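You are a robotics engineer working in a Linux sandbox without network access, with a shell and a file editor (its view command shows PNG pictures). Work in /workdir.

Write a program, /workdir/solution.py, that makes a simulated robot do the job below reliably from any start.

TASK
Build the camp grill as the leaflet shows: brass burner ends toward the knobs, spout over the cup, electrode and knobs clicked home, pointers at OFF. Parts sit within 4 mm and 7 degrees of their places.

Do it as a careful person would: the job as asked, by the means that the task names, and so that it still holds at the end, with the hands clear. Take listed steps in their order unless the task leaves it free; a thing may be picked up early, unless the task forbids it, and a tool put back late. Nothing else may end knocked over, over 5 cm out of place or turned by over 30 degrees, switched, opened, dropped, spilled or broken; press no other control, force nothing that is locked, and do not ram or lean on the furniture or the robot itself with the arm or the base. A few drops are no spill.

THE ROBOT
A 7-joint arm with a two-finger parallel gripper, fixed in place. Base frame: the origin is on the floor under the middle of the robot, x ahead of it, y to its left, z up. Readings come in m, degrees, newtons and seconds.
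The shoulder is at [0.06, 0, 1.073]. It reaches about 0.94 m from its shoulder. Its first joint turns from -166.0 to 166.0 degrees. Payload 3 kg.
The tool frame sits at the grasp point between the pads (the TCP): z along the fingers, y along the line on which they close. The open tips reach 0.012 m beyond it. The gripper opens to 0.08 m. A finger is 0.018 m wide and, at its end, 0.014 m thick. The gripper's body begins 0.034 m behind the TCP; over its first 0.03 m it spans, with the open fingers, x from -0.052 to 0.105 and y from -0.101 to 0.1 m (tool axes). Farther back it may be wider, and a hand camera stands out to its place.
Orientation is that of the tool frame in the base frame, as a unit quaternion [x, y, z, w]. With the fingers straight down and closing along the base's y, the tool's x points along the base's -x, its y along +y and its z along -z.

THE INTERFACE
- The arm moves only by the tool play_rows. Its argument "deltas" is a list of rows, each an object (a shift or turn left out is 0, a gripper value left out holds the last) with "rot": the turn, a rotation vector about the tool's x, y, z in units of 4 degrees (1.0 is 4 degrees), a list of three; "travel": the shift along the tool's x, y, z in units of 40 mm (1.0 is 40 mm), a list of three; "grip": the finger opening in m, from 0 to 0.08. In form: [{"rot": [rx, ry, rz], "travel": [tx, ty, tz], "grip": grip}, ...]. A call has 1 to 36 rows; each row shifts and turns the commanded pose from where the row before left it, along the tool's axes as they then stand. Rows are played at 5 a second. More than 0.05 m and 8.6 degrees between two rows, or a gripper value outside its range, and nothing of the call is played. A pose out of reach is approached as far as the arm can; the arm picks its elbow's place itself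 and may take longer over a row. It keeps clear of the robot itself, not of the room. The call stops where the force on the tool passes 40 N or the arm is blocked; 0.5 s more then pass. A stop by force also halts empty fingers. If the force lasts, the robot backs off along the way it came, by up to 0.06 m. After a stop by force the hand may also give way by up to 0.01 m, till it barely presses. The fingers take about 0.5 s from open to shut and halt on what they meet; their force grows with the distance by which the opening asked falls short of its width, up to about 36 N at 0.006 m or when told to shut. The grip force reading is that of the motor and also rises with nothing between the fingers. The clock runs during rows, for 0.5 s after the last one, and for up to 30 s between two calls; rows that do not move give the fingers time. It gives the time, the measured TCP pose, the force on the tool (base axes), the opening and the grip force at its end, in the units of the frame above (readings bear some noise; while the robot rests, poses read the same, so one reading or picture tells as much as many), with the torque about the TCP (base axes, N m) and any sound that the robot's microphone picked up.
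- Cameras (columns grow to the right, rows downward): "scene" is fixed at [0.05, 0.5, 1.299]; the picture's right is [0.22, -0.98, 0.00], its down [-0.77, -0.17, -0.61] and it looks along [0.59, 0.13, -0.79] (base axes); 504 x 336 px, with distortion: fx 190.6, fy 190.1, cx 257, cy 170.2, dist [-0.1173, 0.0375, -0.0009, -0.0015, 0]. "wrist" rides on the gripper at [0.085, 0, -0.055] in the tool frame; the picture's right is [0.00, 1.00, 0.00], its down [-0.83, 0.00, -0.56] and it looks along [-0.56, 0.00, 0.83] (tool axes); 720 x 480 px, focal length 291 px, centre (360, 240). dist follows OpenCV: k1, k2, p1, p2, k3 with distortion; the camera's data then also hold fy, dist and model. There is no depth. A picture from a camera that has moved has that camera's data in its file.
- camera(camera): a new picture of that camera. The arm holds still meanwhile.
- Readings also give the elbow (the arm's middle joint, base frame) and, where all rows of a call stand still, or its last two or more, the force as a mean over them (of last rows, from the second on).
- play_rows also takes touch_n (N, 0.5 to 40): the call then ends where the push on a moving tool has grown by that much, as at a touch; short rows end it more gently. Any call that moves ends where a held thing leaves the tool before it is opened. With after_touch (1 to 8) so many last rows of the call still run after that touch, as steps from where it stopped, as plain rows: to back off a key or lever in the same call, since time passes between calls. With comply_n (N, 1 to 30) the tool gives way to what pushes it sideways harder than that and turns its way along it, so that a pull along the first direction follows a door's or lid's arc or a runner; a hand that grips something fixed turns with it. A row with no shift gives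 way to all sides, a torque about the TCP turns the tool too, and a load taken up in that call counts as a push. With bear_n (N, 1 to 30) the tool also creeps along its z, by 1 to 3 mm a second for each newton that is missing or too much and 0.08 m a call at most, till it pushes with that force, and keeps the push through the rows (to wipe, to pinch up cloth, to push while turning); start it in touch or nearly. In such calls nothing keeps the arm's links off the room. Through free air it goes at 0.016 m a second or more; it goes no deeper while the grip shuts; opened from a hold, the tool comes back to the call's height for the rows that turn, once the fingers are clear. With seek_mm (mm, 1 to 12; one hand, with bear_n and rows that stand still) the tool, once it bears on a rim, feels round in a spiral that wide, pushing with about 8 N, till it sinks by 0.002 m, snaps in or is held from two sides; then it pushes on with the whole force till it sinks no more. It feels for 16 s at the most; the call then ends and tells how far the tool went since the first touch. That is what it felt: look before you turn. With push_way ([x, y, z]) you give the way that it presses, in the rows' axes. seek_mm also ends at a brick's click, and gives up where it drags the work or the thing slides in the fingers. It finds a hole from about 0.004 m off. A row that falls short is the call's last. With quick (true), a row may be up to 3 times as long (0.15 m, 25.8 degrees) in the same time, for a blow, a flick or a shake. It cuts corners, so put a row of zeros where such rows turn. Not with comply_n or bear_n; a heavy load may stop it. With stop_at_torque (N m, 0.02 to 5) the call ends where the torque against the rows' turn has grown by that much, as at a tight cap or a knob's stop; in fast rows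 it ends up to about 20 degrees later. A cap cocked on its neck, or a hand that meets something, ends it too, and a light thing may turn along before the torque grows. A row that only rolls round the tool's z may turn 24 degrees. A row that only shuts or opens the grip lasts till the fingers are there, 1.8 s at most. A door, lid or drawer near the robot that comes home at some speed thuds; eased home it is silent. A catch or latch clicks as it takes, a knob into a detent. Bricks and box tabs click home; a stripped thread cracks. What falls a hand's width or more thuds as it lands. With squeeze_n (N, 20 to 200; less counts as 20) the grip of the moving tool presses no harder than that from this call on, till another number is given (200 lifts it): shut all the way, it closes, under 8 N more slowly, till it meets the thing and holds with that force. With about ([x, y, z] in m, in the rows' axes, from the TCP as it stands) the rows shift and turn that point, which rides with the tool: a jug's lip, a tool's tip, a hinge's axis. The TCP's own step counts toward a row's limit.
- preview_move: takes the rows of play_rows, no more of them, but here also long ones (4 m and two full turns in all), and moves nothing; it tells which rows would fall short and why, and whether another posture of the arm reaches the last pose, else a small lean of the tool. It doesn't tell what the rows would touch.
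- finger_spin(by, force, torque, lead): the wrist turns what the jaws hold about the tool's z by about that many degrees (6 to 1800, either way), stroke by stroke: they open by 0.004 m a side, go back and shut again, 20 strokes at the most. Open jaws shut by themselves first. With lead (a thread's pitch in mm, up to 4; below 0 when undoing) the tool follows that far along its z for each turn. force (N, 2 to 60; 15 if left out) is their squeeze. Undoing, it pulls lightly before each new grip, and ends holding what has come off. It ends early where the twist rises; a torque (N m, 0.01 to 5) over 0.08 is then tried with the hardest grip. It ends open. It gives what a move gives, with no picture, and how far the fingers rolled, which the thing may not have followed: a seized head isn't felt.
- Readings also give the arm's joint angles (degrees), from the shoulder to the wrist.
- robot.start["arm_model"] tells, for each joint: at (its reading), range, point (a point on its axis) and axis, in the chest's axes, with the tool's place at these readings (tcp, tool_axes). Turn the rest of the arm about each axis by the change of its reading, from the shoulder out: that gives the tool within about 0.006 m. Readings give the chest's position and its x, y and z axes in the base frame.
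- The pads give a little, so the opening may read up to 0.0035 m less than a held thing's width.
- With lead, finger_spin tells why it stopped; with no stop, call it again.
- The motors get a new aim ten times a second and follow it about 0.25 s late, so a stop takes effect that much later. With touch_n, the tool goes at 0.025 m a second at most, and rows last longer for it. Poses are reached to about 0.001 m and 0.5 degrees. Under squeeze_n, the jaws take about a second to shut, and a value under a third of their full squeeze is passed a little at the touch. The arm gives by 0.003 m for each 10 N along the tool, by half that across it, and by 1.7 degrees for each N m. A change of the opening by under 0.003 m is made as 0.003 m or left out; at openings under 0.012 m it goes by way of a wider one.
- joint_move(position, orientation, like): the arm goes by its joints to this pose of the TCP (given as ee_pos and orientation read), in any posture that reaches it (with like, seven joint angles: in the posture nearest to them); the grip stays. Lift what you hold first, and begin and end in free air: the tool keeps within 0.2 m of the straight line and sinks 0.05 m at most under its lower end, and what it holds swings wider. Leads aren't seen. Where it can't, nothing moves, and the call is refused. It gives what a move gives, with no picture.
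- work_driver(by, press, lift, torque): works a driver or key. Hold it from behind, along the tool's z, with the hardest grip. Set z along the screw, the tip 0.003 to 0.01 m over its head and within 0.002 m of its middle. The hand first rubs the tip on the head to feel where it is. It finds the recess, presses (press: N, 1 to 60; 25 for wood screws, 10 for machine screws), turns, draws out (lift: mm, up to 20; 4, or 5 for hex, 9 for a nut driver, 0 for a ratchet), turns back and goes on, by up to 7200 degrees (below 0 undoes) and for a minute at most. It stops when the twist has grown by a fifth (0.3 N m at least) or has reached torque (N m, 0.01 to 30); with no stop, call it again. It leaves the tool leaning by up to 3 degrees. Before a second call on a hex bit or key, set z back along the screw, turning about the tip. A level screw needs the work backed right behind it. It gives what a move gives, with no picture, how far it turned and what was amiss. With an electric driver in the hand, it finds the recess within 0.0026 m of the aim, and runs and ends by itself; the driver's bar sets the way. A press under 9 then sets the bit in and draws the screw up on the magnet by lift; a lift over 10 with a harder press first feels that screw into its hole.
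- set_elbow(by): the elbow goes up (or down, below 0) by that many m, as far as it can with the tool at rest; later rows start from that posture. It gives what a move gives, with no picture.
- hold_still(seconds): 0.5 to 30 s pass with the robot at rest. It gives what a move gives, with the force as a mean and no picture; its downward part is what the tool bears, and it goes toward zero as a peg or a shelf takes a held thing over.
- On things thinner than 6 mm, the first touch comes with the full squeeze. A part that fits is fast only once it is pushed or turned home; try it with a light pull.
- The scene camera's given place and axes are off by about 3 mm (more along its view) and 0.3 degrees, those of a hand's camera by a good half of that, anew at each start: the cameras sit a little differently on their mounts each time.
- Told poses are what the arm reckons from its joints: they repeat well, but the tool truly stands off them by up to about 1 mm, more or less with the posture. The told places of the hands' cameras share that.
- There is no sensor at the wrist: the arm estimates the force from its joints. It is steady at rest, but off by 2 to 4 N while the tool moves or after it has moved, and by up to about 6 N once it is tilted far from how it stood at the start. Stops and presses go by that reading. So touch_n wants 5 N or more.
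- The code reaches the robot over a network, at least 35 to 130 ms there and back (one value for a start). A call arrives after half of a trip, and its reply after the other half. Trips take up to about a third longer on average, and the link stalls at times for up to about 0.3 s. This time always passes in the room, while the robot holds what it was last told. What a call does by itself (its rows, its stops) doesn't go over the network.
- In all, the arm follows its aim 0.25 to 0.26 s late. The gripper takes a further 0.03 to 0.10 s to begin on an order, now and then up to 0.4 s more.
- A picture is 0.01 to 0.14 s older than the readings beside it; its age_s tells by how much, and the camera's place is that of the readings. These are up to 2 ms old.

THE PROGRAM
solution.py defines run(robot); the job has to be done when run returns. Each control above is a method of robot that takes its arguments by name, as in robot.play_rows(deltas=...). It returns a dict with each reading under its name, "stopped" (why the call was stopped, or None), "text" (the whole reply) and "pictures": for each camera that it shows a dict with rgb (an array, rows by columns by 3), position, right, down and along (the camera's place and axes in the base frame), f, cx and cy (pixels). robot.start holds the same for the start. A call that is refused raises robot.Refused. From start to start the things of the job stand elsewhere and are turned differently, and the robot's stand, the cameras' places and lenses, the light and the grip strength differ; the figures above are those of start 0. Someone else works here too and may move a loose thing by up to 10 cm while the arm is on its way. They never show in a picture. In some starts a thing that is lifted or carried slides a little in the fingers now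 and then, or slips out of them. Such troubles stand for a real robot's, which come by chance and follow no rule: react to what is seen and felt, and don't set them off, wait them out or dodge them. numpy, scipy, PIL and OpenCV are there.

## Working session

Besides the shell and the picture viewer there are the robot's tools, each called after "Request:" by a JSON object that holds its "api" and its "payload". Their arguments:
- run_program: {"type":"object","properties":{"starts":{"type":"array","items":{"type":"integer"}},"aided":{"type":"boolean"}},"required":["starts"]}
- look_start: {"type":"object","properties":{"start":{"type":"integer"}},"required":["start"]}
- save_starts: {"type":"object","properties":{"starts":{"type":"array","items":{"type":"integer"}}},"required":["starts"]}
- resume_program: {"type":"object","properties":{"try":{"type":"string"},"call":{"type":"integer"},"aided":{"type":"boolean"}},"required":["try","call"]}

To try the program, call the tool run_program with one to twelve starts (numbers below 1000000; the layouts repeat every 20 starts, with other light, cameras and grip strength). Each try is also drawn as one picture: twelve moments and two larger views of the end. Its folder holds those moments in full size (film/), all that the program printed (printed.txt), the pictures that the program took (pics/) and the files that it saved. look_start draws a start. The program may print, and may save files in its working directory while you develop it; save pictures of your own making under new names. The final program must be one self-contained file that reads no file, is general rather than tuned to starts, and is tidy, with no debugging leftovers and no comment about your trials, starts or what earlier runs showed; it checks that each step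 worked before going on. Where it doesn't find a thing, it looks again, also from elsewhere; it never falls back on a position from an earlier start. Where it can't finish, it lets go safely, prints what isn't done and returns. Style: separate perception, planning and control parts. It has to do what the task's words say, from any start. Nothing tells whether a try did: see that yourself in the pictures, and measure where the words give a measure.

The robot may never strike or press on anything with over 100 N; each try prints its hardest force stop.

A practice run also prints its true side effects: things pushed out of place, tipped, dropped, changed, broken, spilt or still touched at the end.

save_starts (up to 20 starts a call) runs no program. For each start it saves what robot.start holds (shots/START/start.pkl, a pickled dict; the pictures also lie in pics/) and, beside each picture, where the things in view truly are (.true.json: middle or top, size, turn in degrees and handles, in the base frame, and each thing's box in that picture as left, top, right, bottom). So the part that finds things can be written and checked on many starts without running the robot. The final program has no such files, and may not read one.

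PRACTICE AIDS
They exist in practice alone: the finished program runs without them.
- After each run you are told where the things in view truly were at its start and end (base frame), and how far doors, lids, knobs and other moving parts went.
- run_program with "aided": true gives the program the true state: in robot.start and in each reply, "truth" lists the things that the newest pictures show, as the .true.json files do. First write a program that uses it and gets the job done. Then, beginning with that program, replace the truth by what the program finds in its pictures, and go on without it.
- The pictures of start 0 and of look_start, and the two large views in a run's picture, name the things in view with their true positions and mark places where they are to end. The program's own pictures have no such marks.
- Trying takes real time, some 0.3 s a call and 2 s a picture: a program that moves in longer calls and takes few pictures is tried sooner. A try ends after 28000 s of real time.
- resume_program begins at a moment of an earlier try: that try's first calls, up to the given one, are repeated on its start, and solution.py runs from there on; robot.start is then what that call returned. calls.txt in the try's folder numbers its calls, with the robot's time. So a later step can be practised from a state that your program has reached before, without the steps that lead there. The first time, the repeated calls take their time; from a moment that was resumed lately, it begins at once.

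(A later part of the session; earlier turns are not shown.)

```bash
cd /workdir && cat src/60_planner.py src/70_arm.py
```

```text
# ----------------------------------------------------------------------------
# Planning: grips, viewpoints and routes
# ----------------------------------------------------------------------------

RELEASE_GAP = 3.5
FINGER_PLAY = {14: 0.0, 9: 0.2, 5: 0.8, 3: 3.0}     # spare opening before a grip, and its cost


@dataclass(eq=False)
class Place:
    """Where a part may be put: a seat, or a stopover from which it can be gripped better."""
    host: Thing
    local: np.ndarray
    entry: float = 0.0
    seat: int = None
    cost: float = 0.0

    @property
    def pose(self):
        return self.host.pose @ self.local


@dataclass
class Plan:
    """How to take a part and where to put it, or else the way to slide it free."""
    grip: Grip
    opening: float
    cost: float
    place: Place = None
    way: list = None


def cost_of(plan):
    return plan.cost if plan else np.inf


def is_roomy(plan):
    return plan is not None and plan.opening > plan.grip.width + 4


def way_out(tool):
    """The steepest direction in which open fingers can leave what lies between them."""
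    return unit(UP - tool[2, 1] * tool[:3, 1] - 1e-3 * tool[:3, 2])


def steepness(tools):
    """The cost of tool poses that are not upright; most of it goes to jaws that don't close level."""
    return (1 + tools[..., 2, 2]) + 3 * np.abs(tools[..., 2, 1])


def heading_of(tool):
    return np.degrees(np.arctan2(-tool[0, 1], tool[1, 1]))


def spread(toll, start):
    """The least sum of tolls from the start to each cell of a grid."""
    distance = np.full(toll.shape, np.inf)
    distance[start] = 0
    for _ in range(max(toll.shape)):
        distance = np.minimum(distance, minimum_filter(distance, 3) + toll)
        for axis in range(toll.ndim):
            distance = np.minimum(distance, minimum_filter(distance, np.eye(toll.ndim, dtype=int)[axis] * 2 + 1) + 0.7 * toll)
    return distance


def trace_back(distance, end):
    """The cells from the start to the end."""
    way = [np.array(end)]
    while distance[tuple(way[0])] > 0:
        near = np.clip(way[0] + grid_of(*[(-1, 0, 1)] * distance.ndim).astype(int), 0, np.array(distance.shape) - 1)
        way.insert(0, near[distance[tuple(near.T)].argmin()])
    return way


class Planner:
    """Chooses tool poses that the arm reaches and that keep the hand clear of things."""

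    def __init__(self, kinematics, world):
        self.kinematics, self.world = kinematics, world
        self.hand, self.coarse_hand = hand_shape().skin(4), hand_shape().skin(14)
        self.shut_fingers = finger_shape(0.1).skin(2)

    def relief(self, *left_out):
        return Relief(self.world.others(*left_out), yaw_of(self.world.one(FIREBOX).pose))

    def fingers(self, opening):
        return self.shut_fingers + np.sign(self.shut_fingers[:, 1:2]) * (0, opening / 2, 0)

    def body(self, opening, load=None):
        """Points on all that travels with the tool; load is a shape with its pose in the tool frame."""
        points = [self.coarse_hand, self.fingers(opening)[::12]]
        return np.vstack(points + ([apply(load[1], load[0].skin(12))] if load else []))

    def finger_risk(self, relief, tool, opening):
        """How near the fingers come to things at this pose and on their way out."""
        way = way_out(tool)
        poses = [shift(*step * way) @ tool for step in ((0, 15, 30) if way[2] < 0.99 else (0,))]
        tight = relief.room(poses, self.fingers(opening), 0, 1, 2, 4).min(1) < 0.4
        return np.inf if tight[0] else np.dot((1.0, 0.6, 0.3), tight[1:])

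    def hand_risk(self, relief, poses):
        near, far = relief.room(poses, self.hand, 2, 7)
        return np.where(near < 1.5, np.inf, np.clip(1 - far / 8, 0, 1))

    def effort(self, relief, poses):
        """Postures for the poses and their strain, which is endless where the arm can't go."""
        joints, short = self.kinematics.solve(poses)
        _, anchors, _ = self.kinematics.forward(joints)
        blocked = short > 0.5
        for share in (0.0, 0.3, 0.6):
            link = anchors[:, 4] + share * (anchors[:, 3] - anchors[:, 4])
            blocked |= relief.room([shift(*point) for point in link], [(0, 0, 0)], 70)[0] < 75
        return joints, np.where(blocked, np.inf, self.kinematics.strain(joints))

    def _rate(self, relief, poses, costs):
        """Adds the hand's risk and the arm's strain to the costs; also gives the postures."""
        costs = np.where(poses[:, 2, 2] > 0.1, np.inf, costs)
        joints = np.zeros((len(poses), 7))
        for measure in ("hand", "arm"):
            good = np.isfinite(costs)
            if good.any() and measure == "hand":
                costs[good] += self.hand_risk(relief, poses[good])
            elif good.any():
                joints[good], strain = self.effort(relief, poses[good])
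                costs[good] += strain + self.effort(relief, shift(z=70) @ poses[good])[1]
        return costs, joints

    def _rate_grips(self, relief, holds, costs):
        """The same for pairs of a part's pose and a grip, both at rest and tipped up."""
        if any(grip.tilt for _, grip in holds):
            costs = self._rate(relief, np.array([raised(pose @ tipped(grip.tilt) @ grip.tool, 30)
                                                 for pose, grip in holds]), costs)[0]
        return self._rate(relief, np.array([pose @ grip.tool for pose, grip in holds]), costs)

    def usable(self, thing, grips):
        """The likeliest grips that come from above as the thing now lies, and don't run into it."""
        def clear(grip):
            shape, way = thing.kind.shape, way_out(thing.pose @ grip.tool) @ thing.pose[:3, :3]
            fingers = apply(grip.tool, self.fingers(grip.width + 3)[::5])
            return not shape.touches(apply(grip.tool, self.hand), 3) and (
                shape.touches(fingers, 0) or not any(shape.touches(fingers + back * way, 0) for back in (8, 16, 30)))

        grips = sorted((grip for grip in grips if (thing.pose @ grip.tool)[2, 2] < -0.25),
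                       key=lambda grip: grip.cost + steepness(thing.pose @ grip.tool))
        return [grip for grip in grips[:240] if clear(grip)]

    def picks(self, relief, thing, grips):
        """The grips that can be had where the thing lies: (grip, opening, cost, posture)."""
        grips = self.usable(thing, grips)
        if not grips:
            return []
        tools = np.array([thing.pose @ grip.tool for grip in grips])
        options = np.array([[self.finger_risk(relief, tool, min(grip.width + play, 80)) + cost
                             for play, cost in FINGER_PLAY.items()] for grip, tool in zip(grips, tools)])
        options[np.isinf(options[:, -1])] = np.inf
        openings = np.array(list(FINGER_PLAY))[options.argmin(1)] + [grip.width for grip in grips]
        costs = options.min(1) + steepness(tools) + [grip.cost for grip in grips]
        costs, joints = self._rate_grips(relief, [(thing.pose, grip) for grip in grips], costs)
        return [pick for pick in zip(grips, openings, costs, joints) if np.isfinite(pick[2])]

    def plans(self, relief, picks, places):
        """Yields the ways to put a part at one of the places after one of the picks, about best first."""
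        pairs = [(pick, place, place.pose @ pick[0].tool) for pick, place in product(picks, places)]
        pairs = sorted(((pick[2] + place.cost + steepness(tool), pick, place, tool) for pick, place, tool in pairs
                        if tool[2, 2] < 0.1), key=lambda pair: pair[0])
        for first in range(0, len(pairs), 500):
            costs, picks, places, tools = zip(*pairs[first:first + 500])
            costs = [cost + self.finger_risk(relief, tool, pick[0].width + RELEASE_GAP)
                     for cost, pick, tool in zip(costs, picks, tools)]
            costs, joints = self._rate_grips(relief, [(place.pose, pick[0]) for pick, place in zip(picks, places)], costs)
            costs += np.abs(joints - [pick[3] for pick in picks])[:, 4:].sum(1) / 300
            for k in np.argsort(costs)[:np.isfinite(costs).sum()]:
                yield Plan(*picks[k][:2], costs[k], places[k])

    def seating(self, thing, relief=None):
        """The best plan that takes the thing straight to a free seat, if there is one."""
        kind, relief = thing.kind, relief or self.relief(thing)
        seats = [Place(self.world.one(FIREBOX), pose, kind.entry, seat) for seat in self.world.free_seats(kind)
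                 for pose in turned_alike(kind, kind.seats[seat])]
        return next(self.plans(relief, self.picks(relief, thing, kind.grips), seats), None)

    def stands(self, relief, thing):
        """The stands on the grill from which the thing could go on to a seat."""
        kind, firebox = thing.kind, self.world.one(FIREBOX)
        onward = [(stand, self.seating(Thing(kind, firebox.pose @ stand), relief)) for stand in kind.stands]
        return [Place(firebox, pose, kind.entry * kind.round, cost=plan.cost) for stand, plan in onward if plan
                for pose in turned_alike(kind, stand)]

    def open_spots(self, relief, thing):
        """For each tray and the plate, the point of its floor with the most room round it."""
        for host in self.world.things:
            if host.kind.floor and host is not thing and tilt_of(host.pose) < 3:
                points = grid_of(*np.outer(host.kind.shape.hull.max(0)[:2], np.linspace(-0.7, 0.7, 9)), (host.kind.floor,))
                rooms = relief.room([host.pose @ shift(*point) for point in points], [(0, 0, 2)], 20, 30, 40, 55, 70)
                yield host, points[((rooms > 0).sum(0) - np.hypot(*points.T[:2]) / 200).argmax()]

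    def lay_downs(self, relief, thing):
        """Open places where the thing can be let go so that it comes to rest as near upright as may be."""
        shape, turns = thing.kind.shape, []
        rests = [(thing.pose[:3, :3] @ rest[2, :3], round(tilt_of(rest))) for rest in thing.kind.rests]
        for tilt in {tilt for _, tilt in rests if tilt < tilt_of(thing.pose) + 30}:
            top = max((top for top, its_tilt in rests if its_tilt == tilt), key=lambda top: top[2])
            angle = np.degrees(np.arccos(np.clip(top[2], -1, 1)))
            for short in (0, 14, 28)[:1 + 2 * int(angle > 45)]:
                pose = turn(*unit(np.cross(top, UP)) * (angle - short)) @ thing.pose
                turns.append((turn(z=-yaw_of(pose)) @ pose, tilt / 12 + short / 12))
        places = [Place(host, shift(*spot[:2]) @ resting_on(spot[2], shape, turn(z=yaw) @ pose), cost=cost)
                  for host, spot in self.open_spots(relief, thing) for pose, cost in turns for yaw in ALL_ROUND]
        rooms = relief.room([place.pose for place in places], shape.skin(10), 6)[0] if places else []
        return [place for place, room in zip(places, rooms) if room > -2]

    def setting_down(self, thing, relief=None):
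        """The best plan that lays the thing down in an open place, if there is one."""
        relief = relief or self.relief(thing)
        picks = self.picks(relief, thing, [*thing.kind.grips, *thing.kind.spare_grips])
        return next(self.plans(relief, picks, self.lay_downs(relief, thing)), None) if picks else None

    def best_plan(self, thing, relief=None):
        """Straight to a seat with a roomy grip if that can be; else a slide, a tight grip or a stopover."""
        kind, relief = thing.kind, relief or self.relief(thing)
        plan = self.seating(thing, relief)
        if not is_roomy(plan):
            plan = self.slide(relief, thing) or plan
        if plan is None and kind.stands:
            grips = kind.grips if kind.round else [*kind.grips, *kind.spare_grips]
            plan = next(self.plans(relief, self.picks(relief, thing, grips), self.stands(relief, thing)), None)
        return plan or self.setting_down(thing, relief)

    def hindrance(self, thing):
        """The small loose part without which the thing could be gripped much better, if there is one."""
        def distance(part):
            return np.linalg.norm(apply(thing.pose, thing.kind.shape.points) - part.middle, axis=1).min()

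        near = [part for kind in (KNOB, CUP) for part in self.world.loose(kind) if part is not thing and distance(part) < 65]
        cost = cost_of(self.best_plan(thing))
        return next((part for part in sorted(near, key=distance)
                     if cost_of(self.best_plan(thing, self.relief(thing, part))) < cost - 2 and self.setting_down(part)), None)

    def slide(self, relief, thing):
        """For a hemmed-in thing: where to press on it, and its way to a place where it can be gripped."""
        presses = self.usable(thing, thing.kind.presses)
        if not presses:
            return None
        steps = np.arange(-30, 31) * 3.5
        moves, size = grid_of(steps, steps, (0,)), (len(steps),) * 2
        poses = np.array([shift(*move) @ thing.pose for move in moves])
        skin = thing.kind.shape.skin(14) + 2 * thing.pose[2, :3]
        rubbing = np.dot((60, 6, 1), np.array(relief.room(poses, skin, 0, 1, 4)) < 0)
        near = (rubbing < 60) | (np.linalg.norm(moves, axis=1) < 6)
        start, ways = (30, 30), []
        for press in presses:
            toll = np.full(len(poses), np.inf)
            clear = relief.room(poses[near] @ press.tool, self.body(press.width), 2)[0] > 0
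            toll[near] = np.where(clear, 1 + rubbing[near], np.inf)
            toll = toll.reshape(size)
            if not np.isfinite(toll[start] + self._rate(relief, (thing.pose @ press.tool)[None], [0.0])[0][0]):
                continue
            distance = spread(toll, start)
            behind = moves[:, :2] @ (thing.middle - (thing.pose @ press.tool)[:3, 3])[:2] > -1
            reached = np.flatnonzero(np.isfinite(distance.ravel()) & (rubbing < 6) & behind)
            total = distance.ravel()[reached] + self._cramp(relief, thing, poses[reached])
            for end in reached[np.argsort(total)[:40:8]]:
                if self.seating(Thing(thing.kind, poses[end]), relief):
                    way = trace_back(distance, np.unravel_index(end, size))
                    way = [inverse(thing.pose) @ poses[np.ravel_multi_index(cell, size)] for cell in way]
                    ways.append(Plan(press, press.width, total[reached == end][0], way=way))
                    break
            if len(ways) > 1:
                break
        return min(ways, key=lambda plan: plan.cost, default=None)

    def _cramp(self, relief, thing, poses):
        """For each pose of the thing, how little room its easiest grips would have."""
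        best = np.full(len(poses), np.inf)
        for grip in self.usable(thing, thing.kind.grips)[:3]:
            rooms = relief.room(poses @ grip.tool, self.body(grip.width + 5), 1, 3, 6, 10)
            best = np.minimum(best, np.dot((1000, 40, 15, 5), np.array(rooms) < 0.3))
        return best

    def standoff(self, tool, distance, aside=0):
        """The tool drawn back and to its upper or nearer side, and raised till the open hand is clear."""
        side = tool[:3, 1] * np.sign(tool[:3, 1] @ (5 * UP - unit(tool[:3, 3] * (1, 1, 0))))
        pose = shift(*distance * way_out(tool) + aside * side) @ tool
        return raised(pose, max(0, 4 - self.relief().room([pose], self.body(80), 3).min()))

    def viewpoint(self, point, distance, heading, body, pitch=-12):
        """A free tool pose with the point in clear view, as near as may be to the wishes."""
        relief = self.relief()
        ray = NOMINAL_MOUNT[:3, :3] @ unit((0, -0.15, 1))
        wishes = grid_of(np.arange(-180, 180, 15), (0, -15, 15, 30), (0, 30, 70, 120))
        poses = np.array([shift(*point) @ tool_down(heading + turned, pitch + leaned)
                          @ shift(*(-NOMINAL_MOUNT[:3, 3] - (distance + back) * ray)) for turned, leaned, back in wishes])
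        costs = np.abs(wishes) @ (1 / 45, 1 / 25, 1 / 40) + self.effort(relief, poses)[1]
        costs[relief.room(poses, body, 15)[0] < 15] = np.inf
        return poses[costs.argmin()] if np.isfinite(costs.min()) else None

    def routes(self, start, joints, goal, body, relief):
        """Ways from start to goal, lowest first: straight up, across above all things, straight down."""
        goal_joints = self.kinematics.solve([goal])[0][0]
        expected = (goal_joints - joints) @ (1, 0, 1, 0, 0, 0, -1)
        swing = expected + wrap(heading_of(goal) - heading_of(start) - expected)
        unswung = frame(turn(z=-swing)[:3, :3] @ goal[:3, :3], goal[:3, 3])
        distance, angle = gap(start, unswung)
        shares = np.linspace(0, 1, int(np.clip(max(distance / 20, (angle + abs(swing)) / 8), 2, 30)) + 1)
        inward = unit((self.kinematics.anchors[0] - (start + goal)[:3, 3] / 2) * (1, 1, 0))
        routes = []
        for bow in (0, 80, -80, 160):
            poses = np.array([blend(start, unswung, share) for share in shares])
            poses[:, :3, :3] = [turn(z=share * swing)[:3, :3] for share in shares] @ poses[:, :3, :3]
            poses[:, :3, 3] += np.outer(bow * np.sin(np.pi * shares), inward)
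            lack = 12 - relief.room(poses, body, 15)[0]
            level = np.where(lack > 0, poses[:, 2, 3] + lack, 0).max()
            poses[:, 2, 3] = np.maximum(poses[:, 2, 3], level)
            routes.append((poses[:, 2, 3].mean() + abs(bow) / 3, list(poses)))
        return [poses for _, poses in sorted(routes, key=lambda route: route[0])]
# ----------------------------------------------------------------------------
# Control: the robot's tools in mm and degrees
# ----------------------------------------------------------------------------

class Trouble(Exception):
    """A step did not go as it should."""


class Dropped(Trouble):
    """The held thing left the fingers."""


def row_between(a, b):
    twist = to_twist(inverse(a) @ b)
    return {"travel": (twist[:3] / 40).tolist(), "rot": (twist[3:] / 4).tolist()}


class Arm:
    """Moves the tool along poses, works the fingers and takes pictures."""

    def __init__(self, robot):
        self.robot = robot
        self.kinematics = Kinematics(robot.start["arm_model"], robot.start["chest position"])
        self.lens = Lens()
        self.camera_offsets = []
        self.clicks = 0
        self._note(robot.start)

    def _note(self, reply):
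        self.reply = reply
        rotation = Rotation.from_quat(reply["orientation"]).as_matrix()
        self.pose = frame(rotation, 1000 * np.array(reply["ee_pos"]))
        self.joints = np.array(reply["joint angles"], float)
        self.opening = 1000 * reply["gripper_width"]
        self.force = np.array(reply["contact_force"], float)
        self.stopped = reply["stopped"]
        self.clicks += any(sound in str(reply.get("heard")) for sound in ("click", "snap"))

    def play(self, rows, **options):
        """Plays the rows; tells whether they ran to their end."""
        for first in range(0, len(rows), 36):
            self._note(self.robot.play_rows(deltas=rows[first:first + 36], **options))
            if "left the tool" in str(self.stopped):
                raise Dropped("a part slipped from the fingers")
            if self.stopped:
                return False
        return True

    def rows(self, poses, step, start=None):
        """Rows of at most step mm through the poses."""
        rows, last = [], self.pose if start is None else start
        for pose in poses:
            distance, angle = gap(last, pose)
            count = int(max(distance / step, angle / 8.3)) + 1
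            between = [blend(last, pose, k / count) for k in range(count + 1)]
            rows += [row_between(a, b) for a, b in zip(between[:-1], between[1:])]
            last = pose
        return rows

    def move(self, pose, step=20.0, **options):
        return self.play(self.rows([pose], step), **options)

    def can_follow(self, poses):
        rows = [row_between(a, b) for a, b in zip([self.pose, *poses], poses)]
        return "row" not in str(self.robot.preview_move(deltas=rows).get("would fall short"))

    def take_route(self, route, goal):
        """Up to the route, along it and down to the goal, with a pause at each corner."""
        rise, fall = (abs(a[2, 3] - b[2, 3]) > 3 for a, b in ((self.pose, route[0]), (route[-1], goal)))
        return self.play(self.rows(route[:1], 18) + [{}] * int(rise) + self.rows(route[1:], 35, route[0])
                         + [{}] * int(fall) + self.rows([goal], 18, route[-1]))

    def raise_elbow(self):
        self._note(self.robot.set_elbow(by=0.25))

    def take_usual_posture(self):
        """Comes back to the tool's present pose by way of the joints."""
        like = self.kinematics.solve([self.pose])[0][0].tolist()
        self._note(self.robot.joint_move(position=self.reply["ee_pos"], orientation=self.reply["orientation"], like=like))

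    def set_fingers(self, opening, **options):
        self.play([{"grip": float(np.clip(opening, 0, 80)) / 1000}], **options)

    def rest(self, seconds=0.5):
        self._note(self.robot.hold_still(seconds=seconds))

    def look(self):
        """A wrist picture. Its camera data tell the tool's pose more finely than the readings."""
        self.rest()
        picture = self.robot.camera(camera="wrist")["pictures"]["wrist"]
        axes = np.array([picture["right"], picture["down"], picture["along"]]).T
        camera = frame(Rotation.from_matrix(axes).as_matrix(), 1000 * np.array(picture["position"]))
        tool = camera @ inverse(NOMINAL_MOUNT)
        self.camera_offsets.append(tool[:3, 3] - self.pose[:3, 3])
        self.pose = shift(*-np.mean(self.camera_offsets, 0)) @ tool
        return View(picture, self.pose, self.opening, self.lens)
```

```bash
cd /workdir && cat src/75_scout.py src/80_hands.py src/90_job.py
```

```text
# ----------------------------------------------------------------------------
# Control: travelling and looking
# ----------------------------------------------------------------------------

SHOULDER = np.array([60.0, 0.0, 0.0])
SURVEY_SPOTS = ((12, 400), (12, 570), (45, 570), (78, 570), (78, 400), (45, 400))    # bearing, range
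SURVEY_HEIGHT = 1080.0


def camera_at(position, heading, pitch):
    """The tool pose that has the camera at this position."""
    return shift(*position) @ tool_down(heading, pitch) @ shift(*-NOMINAL_MOUNT[:3, 3])


def bearing(angle):
    return turn(z=angle)[:3, 0]


class Amiss(Trouble):
    """A trouble that calls for a new look at a certain thing."""

    def __init__(self, thing, how="is not where it should be"):
        super().__init__(f"the {thing.kind.name} {how}")
        self.thing = thing


class Scout:
    """Takes the tool and its load through free air, and keeps the world up to date."""

    def __init__(self, arm, world, planner):
        self.arm, self.world, self.planner = arm, world, planner
        self.load, self.hold = None, None       # the held thing and its pose in the tool frame
        self.grip = None                        # how it was taken

    def body(self):
        return self.planner.body(self.arm.opening, self.load and (self.load.kind.shape, self.hold))

    def travel(self, goal):
        """Goes to the goal; an empty arm that has wound itself up is first unwound high over the table."""
        if abs(self.arm.joints[2]) > 75 and not self.load:
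            self._go(camera_at(SHOULDER + 500 * bearing(45) + 1220 * UP, 45, 0))
            with suppress(self.arm.robot.Refused):
                self.arm.take_usual_posture()
        self._go(goal)

    def _go(self, goal):
        arm = self.arm
        if max(gap(arm.pose, goal)) < 4:
            return
        for route in self.planner.routes(arm.pose, arm.joints, goal, self.body(), self.planner.relief()):
            if arm.can_follow([*route, goal]):
                if not arm.take_route(route, goal) or gap(arm.pose, goal)[0] > 10:
                    raise Trouble("the arm was stopped on its way")
                if abs(arm.joints[2]) > 20:
                    arm.raise_elbow()
                return
        raise Trouble("the arm found no way")

    def look(self):
        """A picture; it also tells how a load now sits in the fingers, save the plate, which shows too little."""
        view = self.arm.look()
        if self.load and not self.grip.tilt:
            self.load.support, hold = find_in_hand(view, self.load.kind.shape, self.hold)
            self.hold = hold if self.load.support > 0.3 else self.hold
        if self.load:
            view.riders.append((self.load.kind.shape, self.hold))
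        return view

    def survey(self):
        """Pictures of the whole table from above."""
        views = []
        for angle, distance in SURVEY_SPOTS:
            pose = camera_at(SHOULDER + distance * bearing(angle) + SURVEY_HEIGHT * UP, angle, -15)
            if self.world.all(FIREBOX):
                self.travel(pose)
            elif not self.arm.move(pose, 35):
                raise Trouble("the arm was stopped on its way")
            views.append(self.look())
        return views

    def get_bearings(self):
        """Finds all things for the first time, and the camera's true place with the firebox's help."""
        arm, world = self.arm, self.world
        arm.set_fingers(80)
        arm.move(raised(arm.pose, max(0, 1050 - arm.pose[2, 3])))
        views = self.survey()
        table = [SHOULDER + distance * bearing(angle) + TABLE_TOP * UP
                 for angle, distance in grid_of(np.arange(5, 85, 1.5), np.arange(400, 750, 15))]
        arm.lens.white = table_white(views, np.array(table))
        world.find_furnishings(views)
        if not world.all(FIREBOX):
            raise Trouble("the firebox was not found")
        firebox = world.one(FIREBOX)
        close = []
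        for heading in (215, 135, 45, -45):
            self.travel(camera_at(firebox.middle - 70 * bearing(heading) + 215 * UP, heading, -12))
            close.append(self.look())
        firebox.pose = calibrate([views[2], views[5], *close], FIREBOX.shape, firebox.pose)
        for thing in world.things:
            if thing is not firebox:
                thing.pose = fit_pose(views, thing.kind.shape, thing.pose, RESTING, others=world.others(thing))
        world.find_parts(views)

    def look_round(self, point, distance, turns):
        """Pictures of a point from several sides."""
        views, heading = [], np.degrees(np.arctan2(point[1], point[0] - SHOULDER[0]))
        for angle in turns:
            pose = self.planner.viewpoint(point, distance, heading + angle, self.body())
            if pose is not None:
                self.travel(pose)
                views.append(self.look())
        return views

    def confirm(self, thing, views):
        if not self.world.refit(thing, views):
            raise Amiss(thing)

    def follow(self, host):
        """Checks that a thing is where it was, and looks for it if it is not; tells whether it was."""
        views = [self.look()]
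        if not self.world.in_view(host, views) or self.world.refit(host, views):
            return True
        self.arm.move(raised(self.arm.pose, 60))
        if host.kind.grips or not self.world.find_moved(host, [*views, self.look()]):
            raise Amiss(host)
        return False

    def take_stock(self, views):
        """Checks all that the views show, and looks closer at what seems amiss.

        A part that is gone is forgotten, and one that is off its seat is loose again.
        """
        world = self.world
        for thing in sorted(world.things, key=lambda thing: bool(thing.kind.grips)):
            if not world.in_view(thing, views) or world.as_noted(thing, views):
                continue
            if not thing.kind.grips:
                world.find_moved(thing, views)
                continue
            close = self.look_round(thing.middle, 150, (-45, 45)) if thing.seat is not None else views
            if thing.seat is not None:
                world.refresh(world.one(FIREBOX), close)
            if not world.refit(thing, close):
                world.things.remove(thing)
            elif not world.sits_well(thing):
                thing.seat = None

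    def search(self, views, centre, half_width):
        """Looks for the missing parts in the views; a doubtful find is looked at from close by."""
        world = self.world
        for kind in world.missing():
            for quality, pose in world.strays(kind, views, centre, half_width)[:3]:
                if kind in world.missing() and quality > WORTH_A_LOOK:
                    close = [] if quality > SURELY_FOUND else self.look_round(apply(pose, kind.shape.middle), 150, (-45, 45))
                    world.add(kind, world.judge(kind, [*close, *views], [pose]))

    def track_down(self, point):
        """Brings the world up to date round a point, and over the whole table if a part is still missing."""
        world = self.world
        views = self.look_round(point, 220, (0, -75, 75))
        self.take_stock(views)
        self.search(views, point, 200)
        if world.missing():
            views = self.survey()
            self.take_stock(views)
            world.find_furnishings(views)
            world.find_parts(views)
            self.search(views, WORK_AREA[0], 500)
# ----------------------------------------------------------------------------
# Control: taking, sliding and putting
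# ----------------------------------------------------------------------------

class Handler:
    """Takes parts and puts them down."""

    def __init__(self, scout):
        self.scout = scout
        self.arm, self.world, self.planner = scout.arm, scout.world, scout.planner

    def sink(self, goal, heights, touch=7, way=UP):
        """Comes down in stages, each of which takes out the error left; tells how far short a touch stopped it."""
        for height in heights:
            left = (self.arm.pose - goal)[:3, 3] @ way - height
            if left > -2 and not self.arm.move(shift(*height * way) @ goal, np.clip(left / 6, 1.2, 5), touch_n=touch):
                break
        return (self.arm.pose - goal)[:3, 3] @ way

    def rise(self, goal, way=UP):
        """Eases off along way, and goes on to the goal."""
        clear = shift(*15 * way) @ self.arm.pose
        self.arm.play(self.arm.rows([clear], 4) + self.arm.rows([goal], 12, clear))

    def withdraw(self, opening):
        """Lets go with the fingers at this opening, and opens them fully once they are clear."""
        self.arm.set_fingers(opening)
        self.rise(self.planner.standoff(self.arm.pose, 60), way_out(self.arm.pose))
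        self.arm.set_fingers(80)

    def tool_for(self, pose):
        return pose @ inverse(self.scout.hold)

    def guide(self, poses, step, touch):
        """Takes the held part through the poses."""
        self.arm.play(self.arm.rows([self.tool_for(pose) for pose in poses], step), touch_n=touch)

    def tilt_over(self, pose):
        return tilt_of(inverse(pose) @ self.arm.pose @ self.scout.hold)

    def swing(self, pose, share):
        """Tips the held plate about its far pins to this share of the grip's tilt; other parts stay as they are."""
        tilt = self.scout.grip.tilt
        if tilt:
            shares = np.linspace(min(self.tilt_over(pose) / abs(tilt), 1), share, 9)
            self.guide([raised(pose @ tipped(share * tilt), 1.5 + 2 * share) for share in shares], 15, 14)

    def aim_at(self, thing, planning):
        """Looks at the thing from ever closer; ends just above it, with the plan for it."""
        views = []
        for distance, aside in ((100, thing.kind.aside), (35, 0), (35, 0), (35, 0)):
            plan = planning(thing)
            if plan is None:
                raise Amiss(thing, "can't be gripped where it lies")
            pose = self.planner.standoff(thing.pose @ plan.grip.tool, distance, aside)
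            if len(views) > 1 and max(gap(self.arm.pose, pose)) < 8:
                break
            self.scout.travel(pose)
            if len(views) < 3:
                views.append(self.scout.look())
                self.scout.confirm(thing, views)
        return plan

    def slide(self, thing, plan):
        """Draws the thing along the plan's way with the fingertips resting on it."""
        arm, press = self.arm, thing.pose @ plan.grip.tool
        arm.set_fingers(plan.opening)
        if abs(self.sink(press, (12, 4, -5), 5)) < 3.5:
            offset = arm.pose[2, 3] - press[2, 3]
            way = [raised(thing.pose @ step @ plan.grip.tool, offset) for step in plan.way[1:]]
            arm.play(arm.rows(way, 6), bear_n=6)
            thing.pose = raised(arm.pose, -offset) @ inverse(plan.grip.tool)
        self.withdraw(plan.opening)

    def close_on(self, thing, plan):
        """Brings the fingers round the thing and shuts them."""
        arm, goal = self.arm, thing.pose @ plan.grip.tool
        way = way_out(goal)
        arm.set_fingers(plan.opening)
        self.sink(goal, (14, 6), way=way)
        unloaded = arm.force @ way
        if self.sink(goal, (-4,) if plan.grip.bottoms else (0, 0), 6, way) > 2:
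            raise Trouble(f"the fingers met something beside the {thing.kind.name}")
        if arm.force @ way - unloaded > 2 or (arm.stopped and plan.grip.tilt):
            arm.move(shift(*(0.8 if arm.stopped else 1.5) * way) @ arm.pose)
        arm.set_fingers(0, squeeze_n=thing.kind.squeeze)
        arm.rest()
        if not -4 < arm.opening - plan.grip.width < 2.5:
            raise Trouble(f"the fingers missed the {thing.kind.name}")

    def take(self, thing, planning):
        """Picks the thing up as the planning says; tells where it is to go."""
        arm, scout = self.arm, self.scout
        for _ in range(3):
            plan = self.aim_at(thing, planning)
            if plan.way is None:
                break
            self.slide(thing, plan)
        else:
            raise Trouble(f"the {thing.kind.name} did not slide free")
        self.close_on(thing, plan)
        hold, centred = inverse(arm.pose) @ thing.pose, inverse(plan.grip.tool)
        scout.load, scout.hold = thing, shift(*(hold - centred)[:3, 3] * (1, 0, 1)) @ centred
        scout.grip = plan.grip
        self.world.things.remove(thing)
        self.swing(thing.pose, 1)
        self.rise(raised(arm.pose, 30))
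        scout.look()
        return plan.place

    def hover(self, place):
        """The tool pose that has the held part over the place, clear of the host and the parts in it."""
        host = self.world.base_of(place.host)
        top = max(apply(thing.pose, thing.kind.shape.hull)[:, 2].max() for thing in [host, *self.world.seated_in(host)])
        bottom = apply(place.pose, self.scout.load.kind.shape.hull)[:, 2].min()
        return raised(self.tool_for(place.pose @ tipped(self.scout.grip.tilt)), max(place.entry + 30, top + 15 - bottom))

    def put(self, place):
        """Brings the held part to the place and lets go of it there."""
        scout, kind, tilt = self.scout, self.scout.load.kind, self.scout.grip.tilt
        host, to_seat = self.world.base_of(place.host), place.seat is not None
        for _ in range(4):
            scout.travel(self.hover(place))
            if not scout.follow(host):
                continue
            scout.travel(self.hover(place))
            self.sink(self.tool_for(place.pose @ tipped(tilt)), (place.entry + 18, place.entry + 10))
            if tilt:
                return self.lay_plate(place.pose)
            self.world.refresh(host, [scout.look()])
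            self.guide([place.pose @ pose for pose in kind.way_in if to_seat], 1.5, 12)
            if self.lower(self.tool_for(place.pose), place.entry, kind.push * to_seat):
                return self.release(self.arm.pose @ scout.hold)
            self.rise(raised(self.arm.pose, place.entry + 15))
        raise Trouble(f"the {kind.name} did not go in")

    def lay_plate(self, pose):
        """Swings the plate down and lets go of it; if it then isn't home, it is taken anew from there."""
        self.swing(pose, 0)
        if self.tilt_over(pose) > 8:
            self.swing(pose, 1)
            self.rise(raised(self.arm.pose, 30))
            raise Trouble("the cooking plate met something on its way down")
        if not self.arm.stopped:
            self.sink(self.tool_for(pose), (-4,))
        self.release(pose)

    def lower(self, goal, entry, push):
        """Lowers the part into its guides, feeling round if it meets a rim; tells whether it is home."""
        arm, clicks = self.arm, self.arm.clicks
        if not entry:
            return self.sink(goal, (6, 2, -6), 5) < 10
        down = (-goal[2, :3]).tolist()
        if self.sink(goal, (entry + 5, entry + 1, 3, -5)) > max(entry - 3, 3.5):
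            arm.play([{}] * 8, bear_n=push or 8, seek_mm=3, push_way=down)
        if push and arm.clicks == clicks:
            arm.play([{}] * 8, bear_n=push, push_way=down)
        return -4 < arm.pose[2, 3] - goal[2, 3] < max(3, entry / 3) and (not push or arm.clicks > clicks)

    def put_back(self):
        """Sets the held part down where it came from."""
        pose, tilt = self.scout.load.pose, self.scout.grip.tilt
        self.scout.travel(raised(self.tool_for(pose @ tipped(tilt)), 35))
        if tilt:
            return self.lay_plate(pose)
        self.sink(self.tool_for(pose), (12, 4, -8))
        self.release(self.arm.pose @ self.scout.hold)

    def release(self, pose):
        """Lets go of the held part, which then should be at this pose."""
        thing, self.scout.load = self.scout.load, None
        thing.pose = pose
        self.world.things.append(thing)
        self.withdraw(max(self.scout.grip.width, self.arm.opening) + RELEASE_GAP + 1.5)
# ----------------------------------------------------------------------------
# The job
# ----------------------------------------------------------------------------

MOST_MOVES, MOST_TROUBLES = 36, 14


class Job:
    def __init__(self, robot):
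        self.arm, self.world = Arm(robot), World()
        self.planner = Planner(self.arm.kinematics, self.world)
        self.scout = Scout(self.arm, self.world, self.planner)
        self.handler = Handler(self.scout)
        self.failures = (Trouble, robot.Refused)
        self.moves = 0

    def next_part(self, kind):
        """A loose part of the kind: one that lies in the grill's way, or else the easiest."""
        if not self.world.loose(kind):
            raise Trouble(f"no {kind.name} was found")
        on_grill = self.world.lying_on(self.world.one(FIREBOX))
        return min(self.world.loose(kind), key=lambda thing: (thing not in on_grill, cost_of(self.planner.seating(thing))))

    def advance(self, thing):
        """Takes a part to its seat or to a stopover, or clears the way to it."""
        hindrance = None
        if not is_roomy(self.planner.seating(thing)):
            self.scout.take_stock(self.scout.look_round(thing.middle, 160, (-45, 45)))
            if thing not in self.world.things:
                raise Amiss(thing)
            hindrance = self.planner.hindrance(thing)
        if hindrance:
            self.move(hindrance, self.planner.setting_down)
        else:
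            self.move(thing, self.planner.best_plan)

    def move(self, thing, planning):
        """Takes a part to where the planning says, and checks the outcome."""
        world = self.world
        self.moves += 1
        place = self.handler.take(thing, planning)
        self.handler.put(place)
        views = [self.scout.look()]
        world.refresh(world.base_of(place.host), views)
        thing.seat = place.seat
        if not world.as_noted(thing, views):
            raise Amiss(thing)
        print(f"{thing.kind.name} {'set down on the way' if thing.seat is None else 'in place'}")

    def empty_hand(self):
        if self.scout.load:
            self.handler.put_back()
        else:
            self.handler.withdraw(self.arm.opening + 4)

    def recover(self, trouble):
        """Empties the hand, gets clear and finds out anew how things stand."""
        point = trouble.thing.middle if isinstance(trouble, Amiss) else np.array([*self.arm.pose[:2, 3], TABLE_TOP + 20])
        self.empty_hand()
        self.scout.track_down(point)

    def undone(self):
        return [kind for kind in ORDER if self.world.free_seats(kind)]

    def inspect(self):
        """Looks the grill over from three sides; parts that don't sit right are loose again."""
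        self.scout.take_stock(self.scout.look_round(self.world.one(FIREBOX).middle, 230, (-70, 70, 0)))
        if self.undone():
            raise Trouble(f"the {self.undone()[0].name} is out of place")

    def build(self):
        """Works through the leaflet's steps; tells whether all are done."""
        trouble = None
        for _ in range(MOST_TROUBLES):
            try:
                if not self.world.all(FIREBOX):
                    self.scout.get_bearings()
                elif trouble:
                    self.recover(trouble)
                while self.undone():
                    if self.moves == MOST_MOVES:
                        return False
                    self.advance(self.next_part(self.undone()[0]))
                self.inspect()
                return True
            except self.failures as error:
                print(error)
                trouble = error
                if isinstance(error, Dropped):
                    self.scout.load = None
        return False

    def give_up(self):
        """Sets down what is held and takes the hand away."""
        try:
            if self.world.all(FIREBOX):
                self.empty_hand()
        except self.failures as error:
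            print(error)
        print("not done:", ", ".join(kind.name for kind in self.undone()) or "the last check")


def run(robot):
    job = Job(robot)
    if job.build():
        print("the grill is built")
    else:
        job.give_up()
```

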